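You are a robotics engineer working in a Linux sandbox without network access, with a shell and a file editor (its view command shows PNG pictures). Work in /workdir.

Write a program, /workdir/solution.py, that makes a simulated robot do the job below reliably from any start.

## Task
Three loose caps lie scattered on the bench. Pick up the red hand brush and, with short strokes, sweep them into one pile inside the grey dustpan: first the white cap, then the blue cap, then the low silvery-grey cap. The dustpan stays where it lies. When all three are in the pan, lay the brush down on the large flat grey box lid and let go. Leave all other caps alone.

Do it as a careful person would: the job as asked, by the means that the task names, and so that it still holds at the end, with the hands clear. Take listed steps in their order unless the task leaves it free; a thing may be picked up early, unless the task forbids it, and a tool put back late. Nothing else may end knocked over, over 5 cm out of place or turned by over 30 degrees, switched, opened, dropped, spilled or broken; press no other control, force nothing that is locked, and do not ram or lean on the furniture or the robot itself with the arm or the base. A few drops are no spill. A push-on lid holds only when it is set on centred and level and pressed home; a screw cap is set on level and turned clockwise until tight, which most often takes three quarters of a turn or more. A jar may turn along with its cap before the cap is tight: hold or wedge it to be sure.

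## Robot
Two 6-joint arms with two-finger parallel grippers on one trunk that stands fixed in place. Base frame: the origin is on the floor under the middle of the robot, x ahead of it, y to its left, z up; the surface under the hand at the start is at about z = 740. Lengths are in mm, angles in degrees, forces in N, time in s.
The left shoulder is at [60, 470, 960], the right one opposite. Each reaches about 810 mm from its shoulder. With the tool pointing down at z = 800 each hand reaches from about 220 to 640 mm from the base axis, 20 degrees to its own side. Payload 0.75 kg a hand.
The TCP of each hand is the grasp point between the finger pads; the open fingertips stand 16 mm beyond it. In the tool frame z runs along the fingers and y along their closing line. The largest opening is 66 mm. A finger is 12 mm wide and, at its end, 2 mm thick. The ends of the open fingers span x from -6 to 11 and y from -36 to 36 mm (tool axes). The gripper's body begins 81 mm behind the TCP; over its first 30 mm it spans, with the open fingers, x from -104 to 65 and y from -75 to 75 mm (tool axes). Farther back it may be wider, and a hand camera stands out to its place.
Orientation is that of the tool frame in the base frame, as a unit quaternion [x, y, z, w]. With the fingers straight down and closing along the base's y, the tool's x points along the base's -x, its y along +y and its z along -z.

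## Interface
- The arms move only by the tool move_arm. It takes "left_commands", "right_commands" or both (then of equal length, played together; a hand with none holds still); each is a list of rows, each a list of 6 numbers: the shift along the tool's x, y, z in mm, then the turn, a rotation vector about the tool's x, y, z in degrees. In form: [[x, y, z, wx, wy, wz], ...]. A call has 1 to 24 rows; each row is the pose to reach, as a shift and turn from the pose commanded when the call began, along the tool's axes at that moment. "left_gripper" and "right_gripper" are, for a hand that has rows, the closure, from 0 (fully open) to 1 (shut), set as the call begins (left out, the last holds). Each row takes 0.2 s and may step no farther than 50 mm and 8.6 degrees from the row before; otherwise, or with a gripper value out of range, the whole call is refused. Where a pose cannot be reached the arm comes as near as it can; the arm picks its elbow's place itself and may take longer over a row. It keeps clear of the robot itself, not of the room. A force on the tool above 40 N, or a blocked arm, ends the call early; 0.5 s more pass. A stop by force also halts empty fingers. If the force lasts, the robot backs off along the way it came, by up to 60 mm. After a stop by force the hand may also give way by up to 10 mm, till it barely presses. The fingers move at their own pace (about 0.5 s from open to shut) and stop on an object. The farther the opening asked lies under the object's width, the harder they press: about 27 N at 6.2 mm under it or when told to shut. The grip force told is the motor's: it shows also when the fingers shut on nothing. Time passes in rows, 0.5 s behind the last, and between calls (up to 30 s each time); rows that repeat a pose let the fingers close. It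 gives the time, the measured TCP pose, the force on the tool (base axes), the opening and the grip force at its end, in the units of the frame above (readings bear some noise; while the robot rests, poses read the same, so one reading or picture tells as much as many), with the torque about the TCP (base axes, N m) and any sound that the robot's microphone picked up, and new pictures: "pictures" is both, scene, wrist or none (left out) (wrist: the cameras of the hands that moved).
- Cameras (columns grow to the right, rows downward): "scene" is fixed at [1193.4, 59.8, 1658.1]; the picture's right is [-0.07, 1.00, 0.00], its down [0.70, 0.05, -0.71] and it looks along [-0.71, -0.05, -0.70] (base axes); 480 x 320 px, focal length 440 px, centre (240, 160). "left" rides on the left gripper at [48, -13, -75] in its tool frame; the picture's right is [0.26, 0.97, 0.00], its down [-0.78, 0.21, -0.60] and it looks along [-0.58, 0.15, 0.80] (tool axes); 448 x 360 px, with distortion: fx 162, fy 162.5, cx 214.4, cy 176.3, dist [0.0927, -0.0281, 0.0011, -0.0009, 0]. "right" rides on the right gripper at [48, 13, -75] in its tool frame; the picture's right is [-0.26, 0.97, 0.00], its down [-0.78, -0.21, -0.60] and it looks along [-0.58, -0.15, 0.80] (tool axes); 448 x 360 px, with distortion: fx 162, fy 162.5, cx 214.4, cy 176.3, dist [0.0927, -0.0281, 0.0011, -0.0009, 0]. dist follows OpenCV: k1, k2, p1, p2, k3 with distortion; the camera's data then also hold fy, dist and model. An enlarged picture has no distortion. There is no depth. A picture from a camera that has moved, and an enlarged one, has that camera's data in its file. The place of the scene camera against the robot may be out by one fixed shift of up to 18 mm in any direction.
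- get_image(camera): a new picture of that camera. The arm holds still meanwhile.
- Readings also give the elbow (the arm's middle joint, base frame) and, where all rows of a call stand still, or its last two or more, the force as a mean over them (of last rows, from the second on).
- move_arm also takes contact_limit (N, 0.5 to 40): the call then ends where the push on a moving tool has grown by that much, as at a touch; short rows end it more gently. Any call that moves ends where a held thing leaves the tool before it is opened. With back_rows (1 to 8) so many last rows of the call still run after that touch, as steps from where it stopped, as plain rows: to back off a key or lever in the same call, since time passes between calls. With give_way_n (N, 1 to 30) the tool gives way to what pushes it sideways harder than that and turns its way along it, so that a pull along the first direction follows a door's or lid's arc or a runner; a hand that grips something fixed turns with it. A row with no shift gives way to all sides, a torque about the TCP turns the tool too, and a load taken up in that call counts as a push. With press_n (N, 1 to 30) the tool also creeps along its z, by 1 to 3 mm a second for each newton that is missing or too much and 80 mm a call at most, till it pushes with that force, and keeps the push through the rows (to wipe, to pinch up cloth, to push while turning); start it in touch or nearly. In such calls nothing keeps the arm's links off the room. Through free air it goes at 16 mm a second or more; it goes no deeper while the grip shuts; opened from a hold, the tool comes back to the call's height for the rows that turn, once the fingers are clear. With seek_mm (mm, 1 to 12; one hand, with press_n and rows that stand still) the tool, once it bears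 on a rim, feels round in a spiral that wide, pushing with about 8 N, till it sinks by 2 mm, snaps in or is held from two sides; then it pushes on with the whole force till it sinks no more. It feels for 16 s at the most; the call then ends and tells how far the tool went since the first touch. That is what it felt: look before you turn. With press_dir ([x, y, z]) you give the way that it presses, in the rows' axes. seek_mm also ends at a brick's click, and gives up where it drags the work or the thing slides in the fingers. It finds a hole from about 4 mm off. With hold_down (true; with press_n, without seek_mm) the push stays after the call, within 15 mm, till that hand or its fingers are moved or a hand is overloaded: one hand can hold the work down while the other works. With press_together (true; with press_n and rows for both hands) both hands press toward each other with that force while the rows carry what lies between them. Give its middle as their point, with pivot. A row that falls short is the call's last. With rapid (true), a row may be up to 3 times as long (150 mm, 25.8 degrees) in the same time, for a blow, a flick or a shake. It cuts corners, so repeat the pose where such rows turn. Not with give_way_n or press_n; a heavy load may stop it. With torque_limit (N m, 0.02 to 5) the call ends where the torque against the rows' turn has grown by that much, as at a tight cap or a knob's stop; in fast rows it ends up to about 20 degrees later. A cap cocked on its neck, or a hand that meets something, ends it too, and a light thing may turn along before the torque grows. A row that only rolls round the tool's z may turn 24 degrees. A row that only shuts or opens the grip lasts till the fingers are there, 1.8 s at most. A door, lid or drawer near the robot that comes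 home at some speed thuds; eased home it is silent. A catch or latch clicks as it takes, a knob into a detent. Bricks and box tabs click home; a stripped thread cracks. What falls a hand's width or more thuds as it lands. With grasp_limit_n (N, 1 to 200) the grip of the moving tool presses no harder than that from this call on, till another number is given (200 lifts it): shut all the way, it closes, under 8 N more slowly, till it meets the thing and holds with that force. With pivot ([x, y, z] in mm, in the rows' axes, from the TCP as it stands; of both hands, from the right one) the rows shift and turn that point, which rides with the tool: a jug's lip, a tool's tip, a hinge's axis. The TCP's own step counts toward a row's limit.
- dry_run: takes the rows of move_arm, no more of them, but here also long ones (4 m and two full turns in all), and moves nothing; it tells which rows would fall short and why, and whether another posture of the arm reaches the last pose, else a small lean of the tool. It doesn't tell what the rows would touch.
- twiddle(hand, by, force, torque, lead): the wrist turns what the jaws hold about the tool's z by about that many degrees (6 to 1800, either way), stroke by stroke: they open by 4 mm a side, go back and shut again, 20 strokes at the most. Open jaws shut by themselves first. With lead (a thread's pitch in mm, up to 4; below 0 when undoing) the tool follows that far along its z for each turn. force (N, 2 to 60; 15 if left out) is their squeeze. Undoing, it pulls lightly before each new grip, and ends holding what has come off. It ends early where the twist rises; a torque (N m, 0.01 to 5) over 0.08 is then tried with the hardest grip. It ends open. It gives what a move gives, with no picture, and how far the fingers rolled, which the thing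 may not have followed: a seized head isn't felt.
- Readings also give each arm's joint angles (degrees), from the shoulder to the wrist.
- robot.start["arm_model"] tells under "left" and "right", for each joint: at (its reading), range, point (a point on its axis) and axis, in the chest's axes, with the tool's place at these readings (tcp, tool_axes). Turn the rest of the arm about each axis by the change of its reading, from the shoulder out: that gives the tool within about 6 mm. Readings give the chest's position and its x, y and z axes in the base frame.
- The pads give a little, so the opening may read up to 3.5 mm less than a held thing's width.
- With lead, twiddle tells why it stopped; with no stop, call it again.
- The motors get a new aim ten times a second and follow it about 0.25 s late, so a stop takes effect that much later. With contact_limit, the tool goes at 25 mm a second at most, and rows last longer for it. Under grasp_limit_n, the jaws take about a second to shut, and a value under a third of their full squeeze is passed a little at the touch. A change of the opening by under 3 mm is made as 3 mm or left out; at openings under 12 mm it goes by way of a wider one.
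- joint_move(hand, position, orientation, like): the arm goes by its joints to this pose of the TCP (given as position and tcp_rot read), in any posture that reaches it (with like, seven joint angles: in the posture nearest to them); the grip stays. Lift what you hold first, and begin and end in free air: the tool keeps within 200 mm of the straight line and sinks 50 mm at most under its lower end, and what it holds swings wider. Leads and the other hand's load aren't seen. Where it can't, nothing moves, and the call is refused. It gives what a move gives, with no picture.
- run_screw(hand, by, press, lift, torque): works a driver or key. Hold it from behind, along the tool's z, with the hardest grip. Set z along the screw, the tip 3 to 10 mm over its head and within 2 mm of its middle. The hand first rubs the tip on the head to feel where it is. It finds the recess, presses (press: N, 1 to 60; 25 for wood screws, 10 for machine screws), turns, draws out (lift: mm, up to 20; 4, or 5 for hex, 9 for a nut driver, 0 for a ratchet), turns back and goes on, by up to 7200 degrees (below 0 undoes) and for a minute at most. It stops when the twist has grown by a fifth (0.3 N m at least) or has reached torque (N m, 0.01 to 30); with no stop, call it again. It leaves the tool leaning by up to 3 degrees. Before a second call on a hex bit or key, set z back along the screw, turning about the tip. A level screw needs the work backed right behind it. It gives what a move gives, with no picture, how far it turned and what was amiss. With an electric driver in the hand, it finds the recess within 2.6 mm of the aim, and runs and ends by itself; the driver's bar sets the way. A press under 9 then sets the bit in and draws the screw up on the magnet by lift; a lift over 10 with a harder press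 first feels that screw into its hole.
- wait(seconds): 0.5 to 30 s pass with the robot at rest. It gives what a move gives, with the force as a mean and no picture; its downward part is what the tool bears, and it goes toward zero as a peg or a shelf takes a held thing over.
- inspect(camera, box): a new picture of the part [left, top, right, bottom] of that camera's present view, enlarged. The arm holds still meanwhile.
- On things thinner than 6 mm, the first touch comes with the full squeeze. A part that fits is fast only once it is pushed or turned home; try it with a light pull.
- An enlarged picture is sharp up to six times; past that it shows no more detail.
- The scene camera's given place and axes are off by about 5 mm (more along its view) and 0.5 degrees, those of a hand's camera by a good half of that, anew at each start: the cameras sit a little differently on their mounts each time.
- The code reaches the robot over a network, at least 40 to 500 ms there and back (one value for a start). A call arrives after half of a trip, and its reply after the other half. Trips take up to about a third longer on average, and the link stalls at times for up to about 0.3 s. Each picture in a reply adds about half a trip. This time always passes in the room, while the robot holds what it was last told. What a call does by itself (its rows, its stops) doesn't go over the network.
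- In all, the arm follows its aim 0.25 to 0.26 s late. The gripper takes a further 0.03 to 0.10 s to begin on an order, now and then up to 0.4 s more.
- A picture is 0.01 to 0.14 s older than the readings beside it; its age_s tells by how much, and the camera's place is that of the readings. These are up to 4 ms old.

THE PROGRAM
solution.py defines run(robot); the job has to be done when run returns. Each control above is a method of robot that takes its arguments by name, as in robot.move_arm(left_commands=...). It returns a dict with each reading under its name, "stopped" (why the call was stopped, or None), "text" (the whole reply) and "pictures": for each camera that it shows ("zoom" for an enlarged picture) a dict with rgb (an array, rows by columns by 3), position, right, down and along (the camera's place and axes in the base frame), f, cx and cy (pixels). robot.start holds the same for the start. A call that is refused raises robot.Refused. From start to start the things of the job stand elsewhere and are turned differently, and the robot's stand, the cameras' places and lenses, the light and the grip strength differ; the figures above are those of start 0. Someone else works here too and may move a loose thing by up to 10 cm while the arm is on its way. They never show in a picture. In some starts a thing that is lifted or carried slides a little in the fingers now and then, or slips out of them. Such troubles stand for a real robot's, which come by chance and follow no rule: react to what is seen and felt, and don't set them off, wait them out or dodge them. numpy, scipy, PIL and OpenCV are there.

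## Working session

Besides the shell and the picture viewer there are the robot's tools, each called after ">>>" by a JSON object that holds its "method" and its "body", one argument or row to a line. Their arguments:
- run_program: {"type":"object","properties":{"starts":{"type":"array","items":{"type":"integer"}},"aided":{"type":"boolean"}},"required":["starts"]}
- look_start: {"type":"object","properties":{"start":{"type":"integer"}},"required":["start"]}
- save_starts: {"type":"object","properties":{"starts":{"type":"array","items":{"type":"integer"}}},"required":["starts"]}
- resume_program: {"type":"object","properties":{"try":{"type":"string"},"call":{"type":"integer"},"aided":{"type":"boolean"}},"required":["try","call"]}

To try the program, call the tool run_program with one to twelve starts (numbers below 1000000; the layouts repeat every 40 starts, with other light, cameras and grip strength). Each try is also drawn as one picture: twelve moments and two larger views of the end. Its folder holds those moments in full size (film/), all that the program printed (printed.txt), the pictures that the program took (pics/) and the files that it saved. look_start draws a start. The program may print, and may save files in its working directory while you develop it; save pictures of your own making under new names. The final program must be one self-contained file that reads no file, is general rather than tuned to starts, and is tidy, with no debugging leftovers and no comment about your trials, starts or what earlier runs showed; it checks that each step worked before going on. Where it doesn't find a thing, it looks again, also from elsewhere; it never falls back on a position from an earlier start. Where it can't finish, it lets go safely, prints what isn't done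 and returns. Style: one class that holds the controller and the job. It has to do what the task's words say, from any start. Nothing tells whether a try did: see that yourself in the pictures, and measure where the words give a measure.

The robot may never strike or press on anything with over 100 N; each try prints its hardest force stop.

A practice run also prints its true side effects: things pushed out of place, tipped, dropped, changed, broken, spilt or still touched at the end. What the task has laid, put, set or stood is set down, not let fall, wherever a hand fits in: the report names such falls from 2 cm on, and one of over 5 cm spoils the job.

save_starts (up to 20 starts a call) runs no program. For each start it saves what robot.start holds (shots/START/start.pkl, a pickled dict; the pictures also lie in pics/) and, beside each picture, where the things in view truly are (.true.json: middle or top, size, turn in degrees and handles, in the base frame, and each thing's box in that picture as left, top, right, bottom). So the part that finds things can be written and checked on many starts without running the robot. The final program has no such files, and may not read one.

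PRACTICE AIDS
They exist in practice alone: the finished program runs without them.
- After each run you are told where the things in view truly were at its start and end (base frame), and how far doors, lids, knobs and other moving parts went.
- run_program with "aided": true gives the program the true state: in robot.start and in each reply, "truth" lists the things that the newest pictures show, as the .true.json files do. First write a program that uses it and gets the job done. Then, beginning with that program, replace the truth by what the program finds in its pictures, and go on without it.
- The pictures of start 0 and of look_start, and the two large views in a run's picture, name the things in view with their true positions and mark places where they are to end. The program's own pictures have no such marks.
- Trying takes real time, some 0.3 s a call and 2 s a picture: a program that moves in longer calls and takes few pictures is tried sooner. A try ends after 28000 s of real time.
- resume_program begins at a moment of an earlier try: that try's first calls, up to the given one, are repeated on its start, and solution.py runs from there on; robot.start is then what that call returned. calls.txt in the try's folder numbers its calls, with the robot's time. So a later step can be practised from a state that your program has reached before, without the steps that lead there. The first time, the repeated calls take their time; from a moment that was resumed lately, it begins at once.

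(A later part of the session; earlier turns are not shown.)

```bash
        """The grips on the brush's head by which the right hand can take it now, the plainest first."""
        options = sorted(product((0, 15, -15, 30, -30), (30, 48, 12), (0, 10, -10), (0, 180)),
                         key=lambda o: abs(o[0] - 5) / 15 + abs(o[1] - 30) / 12 + abs(o[2]) / 4 + o[3] / 900)
        grips = [tool([along, 0, 52], turn * DEG, tilt * DEG, roll * DEG) for tilt, along, roll, turn in options]
        return grips

    def get_brush(self):
        """Bring the brush into the left hand, firmly seated."""
        if self.holder == "left" and self.slide > 3:
            spot = self.free_spot({"left": self.grip}, self.pose("left") @ np.linalg.inv(self.grip))
            if spot is not None:
                self.put(spot)
        for _ in range(4):
            if self.holder == "left":
                return
            if not self.holder:
                self.stand_brush()
                if self.can_take("left", handle_grip()):
                    self.take("left", handle_grip(), 21)
                    continue
            self.pass_over("right")
        raise InterruptedError("the brush didn't come into the left hand")

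    def can_take(self, hand, grip):
        brush = self.pose_of("brush")
        body = body_points(grip, 66)[-6:]
        points = apply(brush, body[:, :3])
        room = self.terrain().room[level_at(points[:, 2]), cells_at(points)] - body[:, 3]
        return room.min() > 0 and all(reachable(hand, shifted(brush @ grip, 5 * way(a * DEG))) for a in range(0, 360, 90))

    def stand_brush(self):
        """Make sure that the brush is on the map and stands on its bristles."""
        if not self.known("brush"):
            self.find_brush()
        if self.state[SLOT["brush"]][5]:
            raise RuntimeError("the brush lies on its side or back")

    def pass_over(self, hand):
        """With this hand, stand the brush where the other hand can take it."""
        brush = self.pose(hand) @ np.linalg.inv(self.grip) if self.holder else self.pose_of("brush")
        if hand == "right":
            grips = [self.grip] if self.holder else [g for g in self.head_grips() if self.can_take(hand, g)][:6]
            pairs = [{"right": grip, "left": handle_grip()} for grip in grips]
        else:
            pairs = [{"right": grip, "left": handle_grip()} for grip in self.head_grips() if self.lid_spot(grip) is not None][:6]
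        for grips in pairs:
            spot = self.free_spot(grips, brush)
            if spot is not None:
                if not self.holder:
                    self.take(hand, grips[hand], 35 if hand == "right" else 21)
                self.put(spot)
                return
        raise RuntimeError("the hands can't pass the brush to each other")

    def lid_spot(self, grip):
        """The pose nearest the lid's middle in which the right hand can stand the brush by this grip."""
        lid, options = self.pose_of("lid"), []
        for x, y, heading in product(range(-60, 61, 15), range(-45, 46, 15), np.arange(0, 360, 15) * DEG):
            pose = frame([x, y, LID_HEIGHT], rot_z(heading))
            margin = (LID_HALF - abs(apply(pose, [(-142, 0, 0), (-25, 0, 0), (142, 0, 0)])[:, :2])).min(1)
            if margin[1:].min() > 8:
                options.append((np.hypot(x, y) + 0.6 * max(0, 20 - margin[0]), lid @ pose))
        for _, pose in sorted(options, key=lambda option: option[0]):
            if all(reachable("right", shifted(pose @ grip, 8 * way(a * DEG))) for a in range(0, 360, 90)):
                return pose
        return None

    def find_lid(self):
        views, tried = [], []
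        for _ in range(3):
            corners = apply(self.pose_of("lid"), list(product(np.linspace(-159, 159, 4), (-119, 0, 119), [LID_HEIGHT + 3])))
            views.append(self.look("right", corners, tried=tried))
            if views[-1] is not None and views[-1].seen["lid"]:
                return
        self.found.discard("lid")
        self.survey()

    def lay_brush(self):
        """One step toward having the brush on the lid; sets laid once it is seen there."""
        if self.holder == "left":
            self.pass_over("left")
        elif self.holder == "right":
            self.put(self.lid_spot(self.grip))
        else:
            if not self.known("brush") or local(self.pose_of("lid"), self.spot_of("brush"))[2] > 9:
                if self.brush_on_lid():
                    self.laid = True
                    return
            self.stand_brush()
            self.find_lid()
            middle, best = self.spot_of("lid"), None
            for rank, grip in enumerate([g for g in self.head_grips() if self.can_take("right", g)][:10]):
                spot = self.lid_spot(grip)
                price = np.inf if spot is None else 3 * rank + norm(spot[:2, 3] - middle[:2])
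                if price < (best[0] if best else np.inf):
                    best = price, grip
            if best:
                self.take("right", best[1], 35)
            else:
                self.pass_over("left")

    def brush_on_lid(self):
        self.find_brush()
        self.find_lid()
        points = local(self.pose_of("lid"), apply(self.pose_of("brush"), [(-25, 0, 57), (125, 0, 57)]))
        return bool((abs(points[:, :2]) < LID_HALF).all())

    # ---------------------------------------------------------------- sweeping

    def stroke_pose(self, name, stroke, at):
        """The tool's pose when a stroke has carried the cap this far."""
        cap = self.spot_of(name) * [1, 1, 0] + at * way(stroke.direction)
        brush = shifted(brush_at_cap(stroke.direction, stroke.hold, CAPS[name]), cap)
        floor = 3.0 * self.in_pan(apply(brush, (stroke.hold[1], 0, 0)), 10)
        return raised(brush @ handle_grip() @ frame([0, 0, 0], rot_y(SINK)), floor + np.clip(self.slide, 0, 8))

    def sweep_stroke(self, name, stroke):
        """One stroke. The lip catches a slow cap, so the cap is set before it and then flicked over."""
        flick = stroke.mounts and stroke.gap < LIP_GAP + 10
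        length = stroke.length
        if stroke.mounts:
            slant = np.cos(stroke.direction - self.state[SLOT["pan"]][3])
            length = stroke.gap + FLICK_TO / slant if flick else stroke.gap - LIP_GAP
        start = self.stroke_pose(name, stroke, -stroke.run_up)
        steps = np.linspace(-stroke.run_up, length, int(np.ceil((length + stroke.run_up) / 22)) + 1)
        push = [self.stroke_pose(name, stroke, at) for at in steps]
        back = self.stroke_pose(name, stroke, length - 10)
        expected = self.spot_of(name) + length * way(stroke.direction)
        self.fly("left", start)
        if flick:
            self.move({"left": self.descent("left", start)}, touching=True)
        self.guess(name, [*expected, 0, 0, 0])
        if flick:
            self.move({"left": push[-1:]}, touching=True, rapid=True)
        else:
            self.move({"left": self.descent("left", start) + push + [push[-1], raised(back, 4)]}, touching=True)

    def sweep_step(self, name):
        """Look at a cap and give it one stroke; it counts as swept once it is seen in the pile."""
        self.get_brush()
        self.find_cap(name)
        if self.pan_age > 5:
            self.find_pan("left")
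            self.find_cap(name)
        if self.slide > 3:
            self.get_brush()
        stroke = self.next_stroke(name)
        if stroke:
            self.sweep_stroke(name, stroke)
        else:
            self.swept.append(name)

    # ---------------------------------------------------------------- the job

    def persist(self, step, done, tries):
        """Repeat a step till done; a step that was interrupted is taken up from the state it left."""
        mishaps = 0
        for _ in range(tries):
            try:
                step()
            except InterruptedError as mishap:
                print("trying again:", mishap)
                mishaps += 1
                if mishaps > 8:
                    break
            if done():
                return
        raise RuntimeError("too many tries")

    def withdraw(self):
        """Set down the brush if a hand still has it, and take both hands away."""
        if self.holder:
            spot = self.free_spot({self.holder: self.grip}, self.pose(self.holder) @ np.linalg.inv(self.grip))
            if spot is not None:
                self.put(spot)
        for hand in SIDE:
            self.rest(hand)

    def work(self):
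        try:
            self.persist(self.survey, lambda: len(self.found) >= len(EDGES) + len(CAPS), 2)
            for name in CAPS:
                self.persist(lambda: self.sweep_step(name), lambda: name in self.swept, 45)
            self.persist(self.lay_brush, lambda: self.laid, 14)
        except (RuntimeError, self.robot.Refused) as trouble:
            undone = [f"the {name} cap isn't in the pan" for name in CAPS if name not in self.swept]
            print(f"stopping: {trouble}; not done:", ", ".join(undone + ["the brush isn't on the lid"]))
        try:
            self.withdraw()
        except (InterruptedError, self.robot.Refused) as trouble:
            print("the hands couldn't withdraw:", trouble)


def run(robot):
    Sweeper(robot).work()
E
python3 - <<'E'
s=open('/workdir/src/c_see.py').read()
old=s[s.index("            colour, free = self.plan_view(view, view.colour, rim +"):]
new='''            colour, free = self.plan_view(view, view.colour, rim + np.array([12, 20, 25, 55])[:, None, None] * circle)
            if free[2].mean() < 0.8 or norm(rim - eye) > 700 or self.edge_room(rim) < 0:
                continue
            around = np.percentile(colour[3], 65, axis=0)
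            tint = np.median(colour[:2], (0, 1)) - around
            if tint[2] - tint[0] > -0.2:
                pixels = {height: project(view.lens, camera, rims[height]) for height in rims}
                found.append(Record(view=view, spot=rim, rims=rims, pixels=pixels, score=max(fits.values()),
                                    blue=tint[2] - tint[0], light=np.percentile(colour[:3].mean(-1), 20) - around.mean()))
        return found
'''
s=s.replace(old,new).replace("        eye, found = self.camera(view, self.state)[:3, 3], []\n        for i, j in peaks(np.maximum","        camera, found = self.camera(view, self.state), []\n        eye = camera[:3, 3]\n        for i, j in peaks(np.maximum")
open('/workdir/src/c_see.py','w').write(s)
E
cat > /workdir/build.sh <<'E'
#!/bin/bash
cd /workdir/src; cat a_head.py b_move.py c_see.py d_look.py e_plan.py f_job.py > ../dev/main.py
if [ -n "$1" ]; then cat ../dev/main.py "../dev/$1.py" > ../solution.py; else cp ../dev/main.py ../solution.py; fi
python3 -m py_compile ../solution.py; wc -l ../dev/main.py
E
chmod +x /workdir/build.sh; /workdir/build.sh
cat > /workdir/dev/offline.py <<'E'
import sys,time,pickle; sys.path.insert(0,'/workdir/dev')
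from main import *
from common import load
from plantest import LEFT,FRONT
np.set_printoptions(precision=1,suppress=True,linewidth=200)
def truth(tr):
    g=lambda k:[t for t in tr if t['name']==k]; o={}
    r=sorted(g('ribbed cap'),key=lambda c:-c['centre'][0])+g('short-shot cap')
    for n,c in zip(CAPS,r): o[n]=np.array([*c['centre'][:2],0])
    p=g('dustpan')[0]; a=p['yaw']*DEG; o['pan']=np.array([*(p['centre'][:2]+171.5*way(a)[:2]),a+np.pi])
    for n,k in(('lid','packing box lid'),('brush','hand brush')): p=g(k)[0]; o[n]=np.array([*p['centre'][:2],p['yaw']*DEG])
    return o
def setup(n):
    d,t=load(n); s=Sweeper(Record(start=d)); tr=truth(t); tr['bench']=np.array([min(FRONT[n],tr['grey'][0]-16),LEFT[n],0])
    for k,v in tr.items(): s.state[SLOT[k]]=[*v[:2],BENCH,v[2],0,0]; s.found.add(k)
    for h in SIDE: s.view_of(h)
    return s
def simulate(n,noise=3,show=False):
    s=setup(n); rng=np.random.default_rng(n); o=f'{n:2d}'; t=time.time()
    for name in CAPS:
        k=0; first=None
        try:
            while k<40:
                st=s.next_stroke(name)
                if st is None: break
                if first is None: first=st.price
                L=st.length
                if st.mounts: L=st.gap+FLICK_TO/np.cos(st.direction-s.state[SLOT['pan']][3]) if st.gap<LIP_GAP+10 else st.gap-LIP_GAP
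                if show: print(name,s.spot_of(name)[:2],local(s.pose_of('pan'),s.spot_of(name))[:2],'turn %d L %d'%(wrap(st.direction-s.state[SLOT['pan']][3])/DEG,L),st.hold/[1,1,DEG,DEG],st.mounts,round(st.price,1))
                s.state[SLOT[name]][:3]+=L*way(st.direction)+np.r_[rng.normal(0,noise,2),0]; k+=1
        except RuntimeError as e: o+=f' | {name} FAIL after {k}'; break
        s.swept.append(name); o+=f' | {k:2d} ({first:3.0f}) {local(s.pose_of("pan"),s.spot_of(name))[:2].round()}'
    print(o,f'{time.time()-t:.0f}s',flush=True)
if __name__=='__main__':
    for n in sys.argv[1:]: simulate(int(n.strip('v')),show='v' in n)
E
cd /workdir/dev; OMP_NUM_THREADS=1 python3 offline.py 3v
```

```text
1366 ../dev/main.py
white [ 566. -104.] [-224.  -147.9] turn 90 L 45 [ -1.  92.   3. -28.] False 13.4
white [ 527.1 -110.9] [-231.5 -109.2] turn 90 L 100 [ -1.  92.   3. -14.] False 12.6
white [ 428.4 -110.8] [-233.2  -10.5] turn -45 L 70 [  1. 120.  25. -14.] False 10.5
white [477.4 -62.9] [-184.4  -58.6] turn 0 L 65 [  1.  60.   3. -14.] False 8.0
white [472.5   1.4] [-120.2  -52.6] turn 14 L 85 [  1.  60.   3. -14.] False 6.4
white [449.3  93.9] [-28.2 -27.8] turn -7 L 15 [ 1. 92.  3.  0.] True 5.1
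white [452.2 108. ] [-14.  -30.5] turn 22 L 80 [ 1. 92.  3.  0.] False 3.3
white [422.1 180.4] [57.8  0.9] turn 0 L 85 [ 1. 60.  3. 14.] False 1.6
blue [337. -46.] [-170.    82.1] turn -82 L 95 [  1.  25.   3. -14.] False 9.1
blue [432.8 -36. ] [-158.3  -13.6] turn -14 L 120 [ 1. 60.  3.  0.] False 7.1
blue [468.8  78.8] [-42.9 -47.5] turn 0 L 29 [ 1. 92.  3.  0.] True 5.1
blue [469.4 113.3] [ -8.4 -47.5] turn 7 L 120 [ 1. 92.  3.  0.] False 2.2
grey [269.  49.] [-76.2 151.7] turn -90 L 120 [  1. 120.  25. -28.] False 10.4
grey [388.4  48.5] [-74.6  32.3] turn -14 L 35 [ 1. 25.  3.  0.] False 7.2
grey [403.9  81.4] [-41.5  17.4] turn 0 L 28 [ 1. 60.  3.  0.] True 4.7
grey [403.7 112.8] [-10.   18.2] turn 0 L 95 [ 1. 25.  3.  0.] False 2.2
 3 |  8 ( 13) [142.   4.] |  4 (  9) [109. -34.] |  4 ( 10) [84. 21.] 9s/workdir/dev/main.py:948: RuntimeWarning: overflow encountered in multiply
  return CELL * (cv2.distanceTransform(np.uint8(~blocked), cv2.DIST_L2, 5).ravel() - 0.5)
```

```bash
cd /workdir && cat build.sh && wc -l src/*.py && cat src/a_head.py
```

```text
#!/bin/bash
cd /workdir/src; cat a_head.py b_move.py c_see.py d_look.py e_plan.py f_job.py > ../dev/main.py
if [ -n "$1" ]; then cat ../dev/main.py "../dev/$1.py" > ../solution.py; else cp ../dev/main.py ../solution.py; fi
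python3 -m py_compile ../solution.py; wc -l ../dev/main.py
  379 src/a_head.py
  116 src/b_move.py
  230 src/c_see.py
  199 src/d_look.py
  201 src/e_plan.py
  241 src/f_job.py
 1366 total
"""Sweep three caps into a dustpan with a hand brush, then lay the brush on the box lid.

The hand cameras keep a map of the bench in a Kalman filter, which also learns by how much the
joints differ from their readings. The left hand sweeps: after every stroke it looks at the cap
and plans the rest of the way anew. The right hand fetches the brush and lays it on the lid.

Lengths are in mm, angles in radians, poses are 4 x 4 matrices in the base frame. The brush's
frame has its origin on the bristle tips under its middle and x toward its head. The pan's frame
has its origin in the middle of the lip's edge and x into the pan.
"""
from itertools import permutations, product
from types import SimpleNamespace as Record

import cv2
import numpy as np
from scipy.spatial.transform import Rotation

DEG = np.pi / 180

# The arms.
SIDE = {"left": 1.0, "right": -1.0}
UPPER_ARM, UPPER_BEND, FOREARM, HAND = np.hypot(59.55, 300), np.arctan2(59.55, 300), 300.0, 199.7
REACH, LEAST_RADIUS = 596.0, 215.0  # of the wrist, from the shoulder
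JOINT_LOW = np.array([-170, -100, 8, -100, 12, -162]) * DEG
JOINT_HIGH = np.array([170, 66, 170, 100, 122, 162]) * DEG
FRICTION = np.array([0.17, 0.58, 0.5, 0.2, 0.22, 0.24]) * DEG  # dead band of each joint
FRICTION_BY_LOAD = np.array([0, 0.075, 0, 0.05, 0.1, 0]) * DEG  # its growth for each N m
SAG = np.array([0, 0.165, 0.09, 0.6, 0.4, 0]) * DEG  # give that the readings show, for each N m
FLEX = np.array([0, -0.03, 0.05, 0.1, 0.7, 0]) * DEG  # give that they don't show
PLATFORM_X, PLATFORM_TOP = 175.0, 833.0  # front and top of the robot's own platform

# The things.
BENCH, BENCH_DEPTH = 740.0, 715.0
CAPS = {"white": 26.0, "blue": 26.0, "grey": 17.0}  # heights, in the order of sweeping
CAP_RADIUS = 29.0
PAN_DEPTH, PAN_HALF, PAN_LIP, PAN_LENGTH = 219.0, 122.5, 46.0, 343.0
LID_HALF, LID_HEIGHT = np.array([159.0, 119.0]), 18.0
HANDLE_HEIGHT, HANDLE_RADIUS, TUFT_TIP = 63.0, 11.0, 136.0
RESTS = {0: 0.0, 90: 18.0, -90: 18.0, 180: 74.0}  # the brush's roll in degrees: its origin's height

# The work.
TRANSIT = 848.0  # the lowest point of a travelling hand or brush stays above this
GRIP_ALONG, GRIP_HEIGHT, GRIP_TILT = -44.0, 57.0, 40 * DEG  # the handle's end then rests under the camera
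SINK = 4 * DEG  # the brush's tip is commanded this much too low; it floats on the bench
RUN_UP, LONGEST = 20.0, 120.0  # of a stroke
LIP_GAP, FLICK_FROM, FLICK_TO = 15.0, -50.0, 16.0  # measured from where the cap meets the lip
OVER_LIP = -22.0  # a cap whose middle is deeper than this has mounted the lip
# Ways to hold the brush to a cap: side of the cap, place along the brush, pitch, roll.
HOLDS = np.array([(side, along, pitch * DEG, roll * DEG) for side in (1, -1) for roll in (0, 14, -14, 28, -28)
                  for along, pitch in ((25, 3), (60, 3), (92, 3), (116, 3), (116, 14), (120, 25))])
CELL, LEVELS = 2.5, np.array([0, 18, 26, 34, 42, 50, 58, 66])  # of the map of free room
CORNER, CELLS = np.array([-200.0, -1000.0]), (600, 840)

# The filter's state: six numbers for each entry.
SLOT = {name: slice(6 * i, 6 * i + 6) for i, name in enumerate(
    ["left", "right", "left camera", "right camera", "wobble", "bench", "pan", "lid", "brush", *CAPS])}
JOINT_SPREAD = np.array([1.0, 0.45, 0.45, 2.3, 1.4, 2.0]) * DEG
MOUNT_SPREAD = np.array([2.2, 2.2, 3.5, 0.25 * DEG, 0.25 * DEG, 0.25 * DEG])
WOBBLE_SPREAD = np.array([0.15, 0.08, 0.08, 0.25, 0.2, 0.1]) * DEG


def rot_x(a):
    c, s = np.cos(a), np.sin(a)
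    return np.array([[1, 0, 0], [0, c, -s], [0, s, c]])


def rot_y(a):
    c, s = np.cos(a), np.sin(a)
    return np.array([[c, 0, s], [0, 1, 0], [-s, 0, c]])


def rot_z(a):
    c, s = np.cos(a), np.sin(a)
    return np.array([[c, -s, 0], [s, c, 0], [0, 0, 1]])


def frame(position, axes=np.eye(3)):
    pose = np.eye(4)
    pose[:3, :3], pose[:3, 3] = axes, position
    return pose


def place(state):
    """The pose for x, y, z, yaw, pitch, roll."""
    return frame(state[:3], rot_z(state[3]) @ rot_y(state[4]) @ rot_x(state[5]))


def tool(position, heading, tilt, roll=0.0):
    """A tool pose with the fingers pointing down, and forward along the heading by tilt."""
    return frame(position, rot_z(heading) @ rot_x(roll) @ rot_y(np.pi - tilt))


def shifted(pose, by):
    return frame(pose[:3, 3] + by, pose[:3, :3])


def raised(pose, by):
    return shifted(pose, [0, 0, by])


def apply(pose, points):
    return np.asarray(points, float) @ pose[:3, :3].T + pose[:3, 3]


def local(pose, points):
    return (np.asarray(points, float) - pose[:3, 3]) @ pose[:3, :3]


def way(angle):
    return np.array([np.cos(angle), np.sin(angle), 0.0])


def wrap(angle):
    return (angle + np.pi) % (2 * np.pi) - np.pi


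def norm(vectors):
    return np.linalg.norm(vectors, axis=-1)


def turn_between(a, b):
    return Rotation.from_matrix(a[:3, :3].T @ b[:3, :3]).as_rotvec()


def grid(low, high, step, z):
    x, y = np.meshgrid(np.arange(low[0], high[0], step), np.arange(low[1], high[1], step), indexing="ij")
    return np.stack([x, y, np.full_like(x, z)], -1).astype(float)


def shoulder(hand):
    return np.array([60, 470 * SIDE[hand], 960])


def wrist(hand, pose):
    """The place of the wrist as seen from the shoulder."""
    return pose[:3, 3] - HAND * pose[:3, 2] - shoulder(hand)


def links(hand, q):
    """The axes of turret, forearm, wrist and tool, and the places of elbow and wrist."""
    mirror = -SIDE[hand]
    turret = rot_z(mirror * q[0])
    fore = turret @ rot_y(q[1] + q[2])
    rolled = fore @ rot_z(mirror * q[3])
    elbow = turret @ rot_y(q[1] + UPPER_BEND)[:, 2] * UPPER_ARM
    return turret, fore, rolled, rolled @ rot_y(q[4]) @ rot_z(mirror * q[5]), elbow, elbow + FOREARM * fore[:, 2]


def forward(hand, q):
    *_, axes, _, centre = links(hand, q)
    return frame(shoulder(hand) + centre + HAND * axes[:, 2], axes)


def inverse(hand, pose):
    """The joint angles for a pose; beyond reach, those of the stretched arm."""
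    mirror, w = -SIDE[hand], wrist(hand, pose)
    azimuth = np.arctan2(w[1], w[0])
    cosine = np.clip((w @ w - UPPER_ARM ** 2 - FOREARM ** 2) / (2 * UPPER_ARM * FOREARM), -1, 1)
    bend = np.arccos(cosine)
    lean = np.arctan2(norm(w[:2]), w[2]) - np.arctan2(FOREARM * np.sin(bend), UPPER_ARM + FOREARM * cosine)
    rest = (rot_z(azimuth) @ rot_y(lean + bend)).T @ pose[:3, :3]
    return np.array([mirror * azimuth, lean - UPPER_BEND, bend + UPPER_BEND,
                     mirror * np.arctan2(rest[1, 2], rest[0, 2]), np.arccos(np.clip(rest[2, 2], -1, 1)),
                     mirror * np.arctan2(rest[2, 1], -rest[2, 0])])


def gravity(hand, q):
    """The torque of the arm's weight about each joint, in N m."""
    turret, fore, rolled, axes, elbow, centre = links(hand, q)
    masses = np.array([0.8, 0.8, 0.9])
    places = np.array([0.6 * elbow, elbow + 150 * fore[:, 2], centre + axes @ [-15, 0, 85]])
    joints = [(turret[:, 2], 0, 0), (turret[:, 1], 0, 0), (turret[:, 1], elbow, 1),
              (-SIDE[hand] * fore[:, 2], elbow, 2), (rolled[:, 1], centre, 2), (-SIDE[hand] * axes[:, 2], centre, 2)]
    levers = [(axis, masses[first:] @ (places[first:] - pivot)) for axis, pivot, first in joints]
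    return 9.81e-3 * np.array([axis[1] * lever[0] - axis[0] * lever[1] for axis, lever in levers])


def platform_gap(point):
    """How far a point 55 mm behind the fingers is from where the robot's platform stops the hand."""
    return point[0] - PLATFORM_X - np.sqrt(np.maximum(0, 68 ** 2 - np.maximum(0, point[2] - PLATFORM_TOP) ** 2))


def reachable(hand, pose):
    w, q = wrist(hand, pose), inverse(hand, pose)
    return bool(norm(w) <= REACH and norm(w[:2]) >= LEAST_RADIUS and (q > JOINT_LOW).all() and (q < JOINT_HIGH).all()
                and platform_gap(pose[:3, 3] - 55 * pose[:3, 2]) > 0)


def within_reach(hand, pose):
    """The pose, drawn toward the shoulder as far as the arm needs."""
    w = wrist(hand, pose)
    radius = min(norm(w[:2]), np.sqrt(max((REACH + 3) ** 2 - w[2] ** 2, 1)))
    return shifted(pose, [*(w[:2] * (radius / norm(w[:2]) - 1)), 0])


def straight(start, end, mm=25.0, degrees=5.0):
    """Poses along the straight line, without its start, in steps of at most mm and degrees."""
    shift, turn = end[:3, 3] - start[:3, 3], turn_between(start, end)
    count = int(np.ceil(max(1, norm(shift) / mm, norm(turn) / DEG / degrees)))
    return [frame(start[:3, 3] + t * shift, start[:3, :3] @ Rotation.from_rotvec(t * turn).as_matrix())
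            for t in np.arange(1, count + 1) / count]


def swing(hand, start, end):
    """Poses along an arc round the shoulder, on which the hand never turns through its stop."""
    def split(pose):
        w = wrist(hand, pose)
        azimuth, heading = np.arctan2(w[1], w[0]), np.arctan2(-pose[0, 1], pose[1, 1])
        return np.array([norm(w[:2]), azimuth, w[2], wrap(heading - azimuth)]), rot_z(-heading) @ pose[:3, :3]

    def at(t):
        radius, azimuth, z, heading = a + t * (b - a)
        axes = rot_z(azimuth + heading) @ lean_a @ Rotation.from_rotvec(t * turn).as_matrix()
        return frame(shoulder(hand) + radius * way(azimuth) + [0, 0, z] + HAND * axes[:, 2], axes)

    (a, lean_a), (b, lean_b) = split(start), split(end)
    turn = turn_between(lean_a, lean_b)
    coarse = [at(t) for t in np.linspace(0, 1, 7)]
    pace = max(max(norm(q[:3, 3] - p[:3, 3]) / 42, norm(turn_between(p, q)) / DEG / 7.3)
               for p, q in zip(coarse, coarse[1:]))
    count = max(1, int(np.ceil(6 * pace)))
    return [at(t) for t in np.arange(1, count + 1) / count]


def handle_grip(roll=0.0):
    """The tool's pose in the brush's frame when it holds the handle, rolled about it."""
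    axis = frame([0, 0, HANDLE_HEIGHT], rot_x(roll))
    return axis @ tool([GRIP_ALONG, 0, GRIP_HEIGHT - HANDLE_HEIGHT], 0, GRIP_TILT)


def body_points(grip, opening):
    """Upright discs (x, y, lowest z, radius), in the brush's frame, that cover the brush and the hand."""
    brush = [(x, 0, z, r) for x in (-8, 20, 48, 75, 100, 124) for z, r in ((0, 16), (50, 19))]
    brush += [(x, 0, 52, 12) for x in (-45, -75, -105, -132)]
    hand = [(0, opening / 2 + 8, 16, 8), (58, 25, -72, 14), (30, 72, -81, 10)]
    return np.array(brush + [(*apply(grip, (x, side * y, z)), r) for x, y, z, r in hand for side in (1, -1)])


def brush_at_cap(direction, hold, height):
    """The brush's pose as it pushes a cap of this height that lies on the bench at x = y = 0."""
    side, along, pitch, roll = hold
    heading = direction - side * np.pi / 2
    behind = CAP_RADIUS + 12 + height * np.tan(max(0, -roll))
    tip = (TUFT_TIP - along) * way(heading) - behind * way(direction) + [0, 0, BENCH + 12 * abs(np.sin(roll))]
    return frame(tip, rot_z(heading) @ rot_x(side * roll) @ rot_y(pitch)) @ frame([-TUFT_TIP, 0, 0])


def cell_offsets(vectors):
    return np.rint(vectors[..., :2] / CELL).astype(int) @ [CELLS[1], 1]


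def cells_at(points):
    return cell_offsets(np.clip(points[..., :2] - CORNER, 0, CELL * (np.array(CELLS) - 1)))


def level_at(z):
    """The index of the map of free room that holds for a point at this height, with a margin."""
    return np.maximum(np.searchsorted(LEVELS, z - BENCH - 5, "right") - 1, 0)


def crowding(room):
    """The price of passing something this close."""
    return np.where(room < 2, np.inf, 2.5 * (np.maximum(0, 26 - room) / 18) ** 2)


def free_mask(hand, holding, shape, middle):
    """The part of a hand camera's picture that its own fingers and the brush don't hide."""
    if holding:
        corners = [(-240, -5), (5, -5), (-42, 95), (-42, 122), (-240, 130)]
    else:
        corners = [(-240, -5), (240, -5), (240, 212), (55, 143), (40, 160), (55, 260), (-85, 260), (-45, 140),
                   (-45, 113), (-240, 113)]
    polygon = np.array([(middle + SIDE[hand] * column, row) for column, row in corners], np.int32)
    mask = cv2.fillPoly(np.zeros(shape, np.uint8), [polygon], 1)
    mask[:2], mask[:, :2], mask[:, -2:] = 0, 0, 0
    return mask


def project(lens, camera, points):
    """The pixels of points; far outside the picture for those behind or beside the camera."""
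    seen = local(camera, points)
    x, y = np.moveaxis(seen[..., :2] / np.maximum(seen[..., 2:], 1e-3), -1, 0)
    k1, k2, p1, p2, k3 = lens.dist
    r2 = np.minimum(x * x + y * y, 3.2)
    gain = 1 + r2 * (k1 + r2 * (k2 + r2 * k3))
    x, y = np.clip(x, -3, 3), np.clip(y, -3, 3)
    bent = [x * gain + 2 * p1 * x * y + p2 * (r2 + 2 * x * x), y * gain + p1 * (r2 + 2 * y * y) + 2 * p2 * x * y]
    return np.stack(bent, -1) * lens.focal + lens.centre


def sample(image, pixels):
    """The picture's values at an array of pixels, rows by columns by 2."""
    return cv2.remap(image, pixels.astype(np.float32), None, cv2.INTER_LINEAR, borderMode=cv2.BORDER_REPLICATE)


def grazed(vertices, direction, eye):
    """The two vertices on the outline of a convex prism, each with its outward direction."""
    side = np.cross(direction, vertices.mean(0) - eye)
    side /= norm(side)
    bearing = ((vertices - eye) @ side) / ((vertices - eye) @ np.cross(side, direction))
    return (vertices[bearing.argmax()], side), (vertices[bearing.argmin()], -side)


def brush_edges(eye):
    angles = np.arange(0, 360, 20) * DEG
    round_ = HANDLE_RADIUS * np.column_stack([0 * angles, np.cos(angles), np.sin(angles)]) + [0, 0, HANDLE_HEIGHT]
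    block = np.array(list(product([0], [-17.5, 17.5], [52, 64])))
    axis, edges = np.array([1.0, 0, 0]), []
    for section, first, last, count in ((round_, -125, -40, 10), (block, -15, 100, 12)):
        edges += [(p + first * axis, p + last * axis, out, count) for p, out in grazed(section, axis, eye)]
    butt = np.array([(-142, 0, HANDLE_HEIGHT), *(round_ - 132 * axis)])
    for end, sign in ((butt, -1), (block * [1, 0.7, 1] + 141 * axis, 1)):
        across = np.cross(axis, end.mean(0) - eye)
        across /= norm(across)
        p, out = max(grazed(end, across, eye), key=lambda found: sign * found[1][0])
        p = p - across * ((p - end.mean(0)) @ across)
        edges.append((p - 3 * across, p + 3 * across, out, 4))
    return edges


def pan_edges(eye):
    edges = [((0, -116, 0.5), (0, 116, 0.5), (1, 0, 0), 24), ((PAN_LIP, -108, 5), (PAN_LIP, 108, 5), (-1, 0, 0), 22)]
    if eye[0] < 170:
        edges.append(((216, -100, 3), (216, 100, 3), (1, 0, 0), 10))
    if eye[0] > 270:
        edges.append(((219, -112, 0), (219, 112, 0), (-1, 0, 0), 10))
    for side in (1, -1):
        edges.append(((4, 121 * side, 2), (30, 121 * side, 4), (0, -side, 0), 6))
        if eye[1] * side < 60:
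            edges.append(((70, 120 * side, 3), (190, 120 * side, 3), (0, side, 0), 6))
        if eye[1] * side > 180:
            edges.append(((70, 122 * side, 0), (210, 122 * side, 0), (0, -side, 0), 6))
    return edges


def lid_edges(_eye):
    edges = []
    for axis, side in product((0, 1), (1, -1)):
        out, along = side * np.eye(3)[axis], np.eye(3)[1 - axis] * (LID_HALF[1 - axis] - 20)
        middle = out * (LID_HALF[axis] - 1) + [0, 0, LID_HEIGHT - 1]
        edges.append((middle - along, middle + along, out, 14))
    return edges


def bench_edges(_eye):
    return [((15, 0, 0), (650, 0, 0), (0, 1, 0), 36), ((0, -15, 0), (0, -1000, 0), (-1, 0, 0), 44)]


# For an eye at a place in the thing's frame: its edges as start, end, way to the darker (for the
# brush: less red) side and number of samples. The bench's origin is its near left corner.
EDGES = {"brush": brush_edges, "pan": pan_edges, "lid": lid_edges, "bench": bench_edges}


def edge_samples(name, eye):
    """Points on a thing's edges, with the edge's direction and the way to its darker side at each."""
    edges = EDGES[name](eye)
    counts = [edge[3] for edge in edges]
    along = np.array([np.subtract(end, start) for start, end, _, _ in edges], float)
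    return (np.concatenate([np.linspace(start, end, count) for start, end, _, count in edges]),
            np.repeat(along / norm(along)[:, None], counts, 0), np.repeat([edge[2] for edge in edges], counts, 0))


def ring_response(image, free, step):
    """How well the edges of a plan view agree with a cap's circle round each place, up to 1."""
    image = cv2.GaussianBlur(image, (0, 0), 0.6)
    gx, gy = np.gradient(image, axis=0), np.gradient(image, axis=1)
    xx, yy, xy = (gx * gx).mean(-1), (gy * gy).mean(-1), (gx * gy).mean(-1)
    weight = free / (xx + yy + 0.012 ** 2)
    offsets = grid((-36, -36), (37, 37), step, 0)
    ring = np.exp(-0.5 * ((norm(offsets) - CAP_RADIUS + 0.5) / 2) ** 2)
    ring, twice = ring / ring.sum(), 2 * np.arctan2(offsets[..., 1], offsets[..., 0])
    return sum(cv2.filter2D((part * weight).astype(np.float32), -1, ring * wave, borderType=cv2.BORDER_CONSTANT)
               for part, wave in ((xx - yy, np.cos(twice)), (2 * xy, np.sin(twice))))


def peaks(score, least, apart, most):
    """The indices of the best local maxima above least."""
    found = np.argwhere((score >= cv2.dilate(score, np.ones((2 * apart + 1,) * 2))) & (score > least))
    return sorted(map(tuple, found), key=lambda index: -score[index])[:most]
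```

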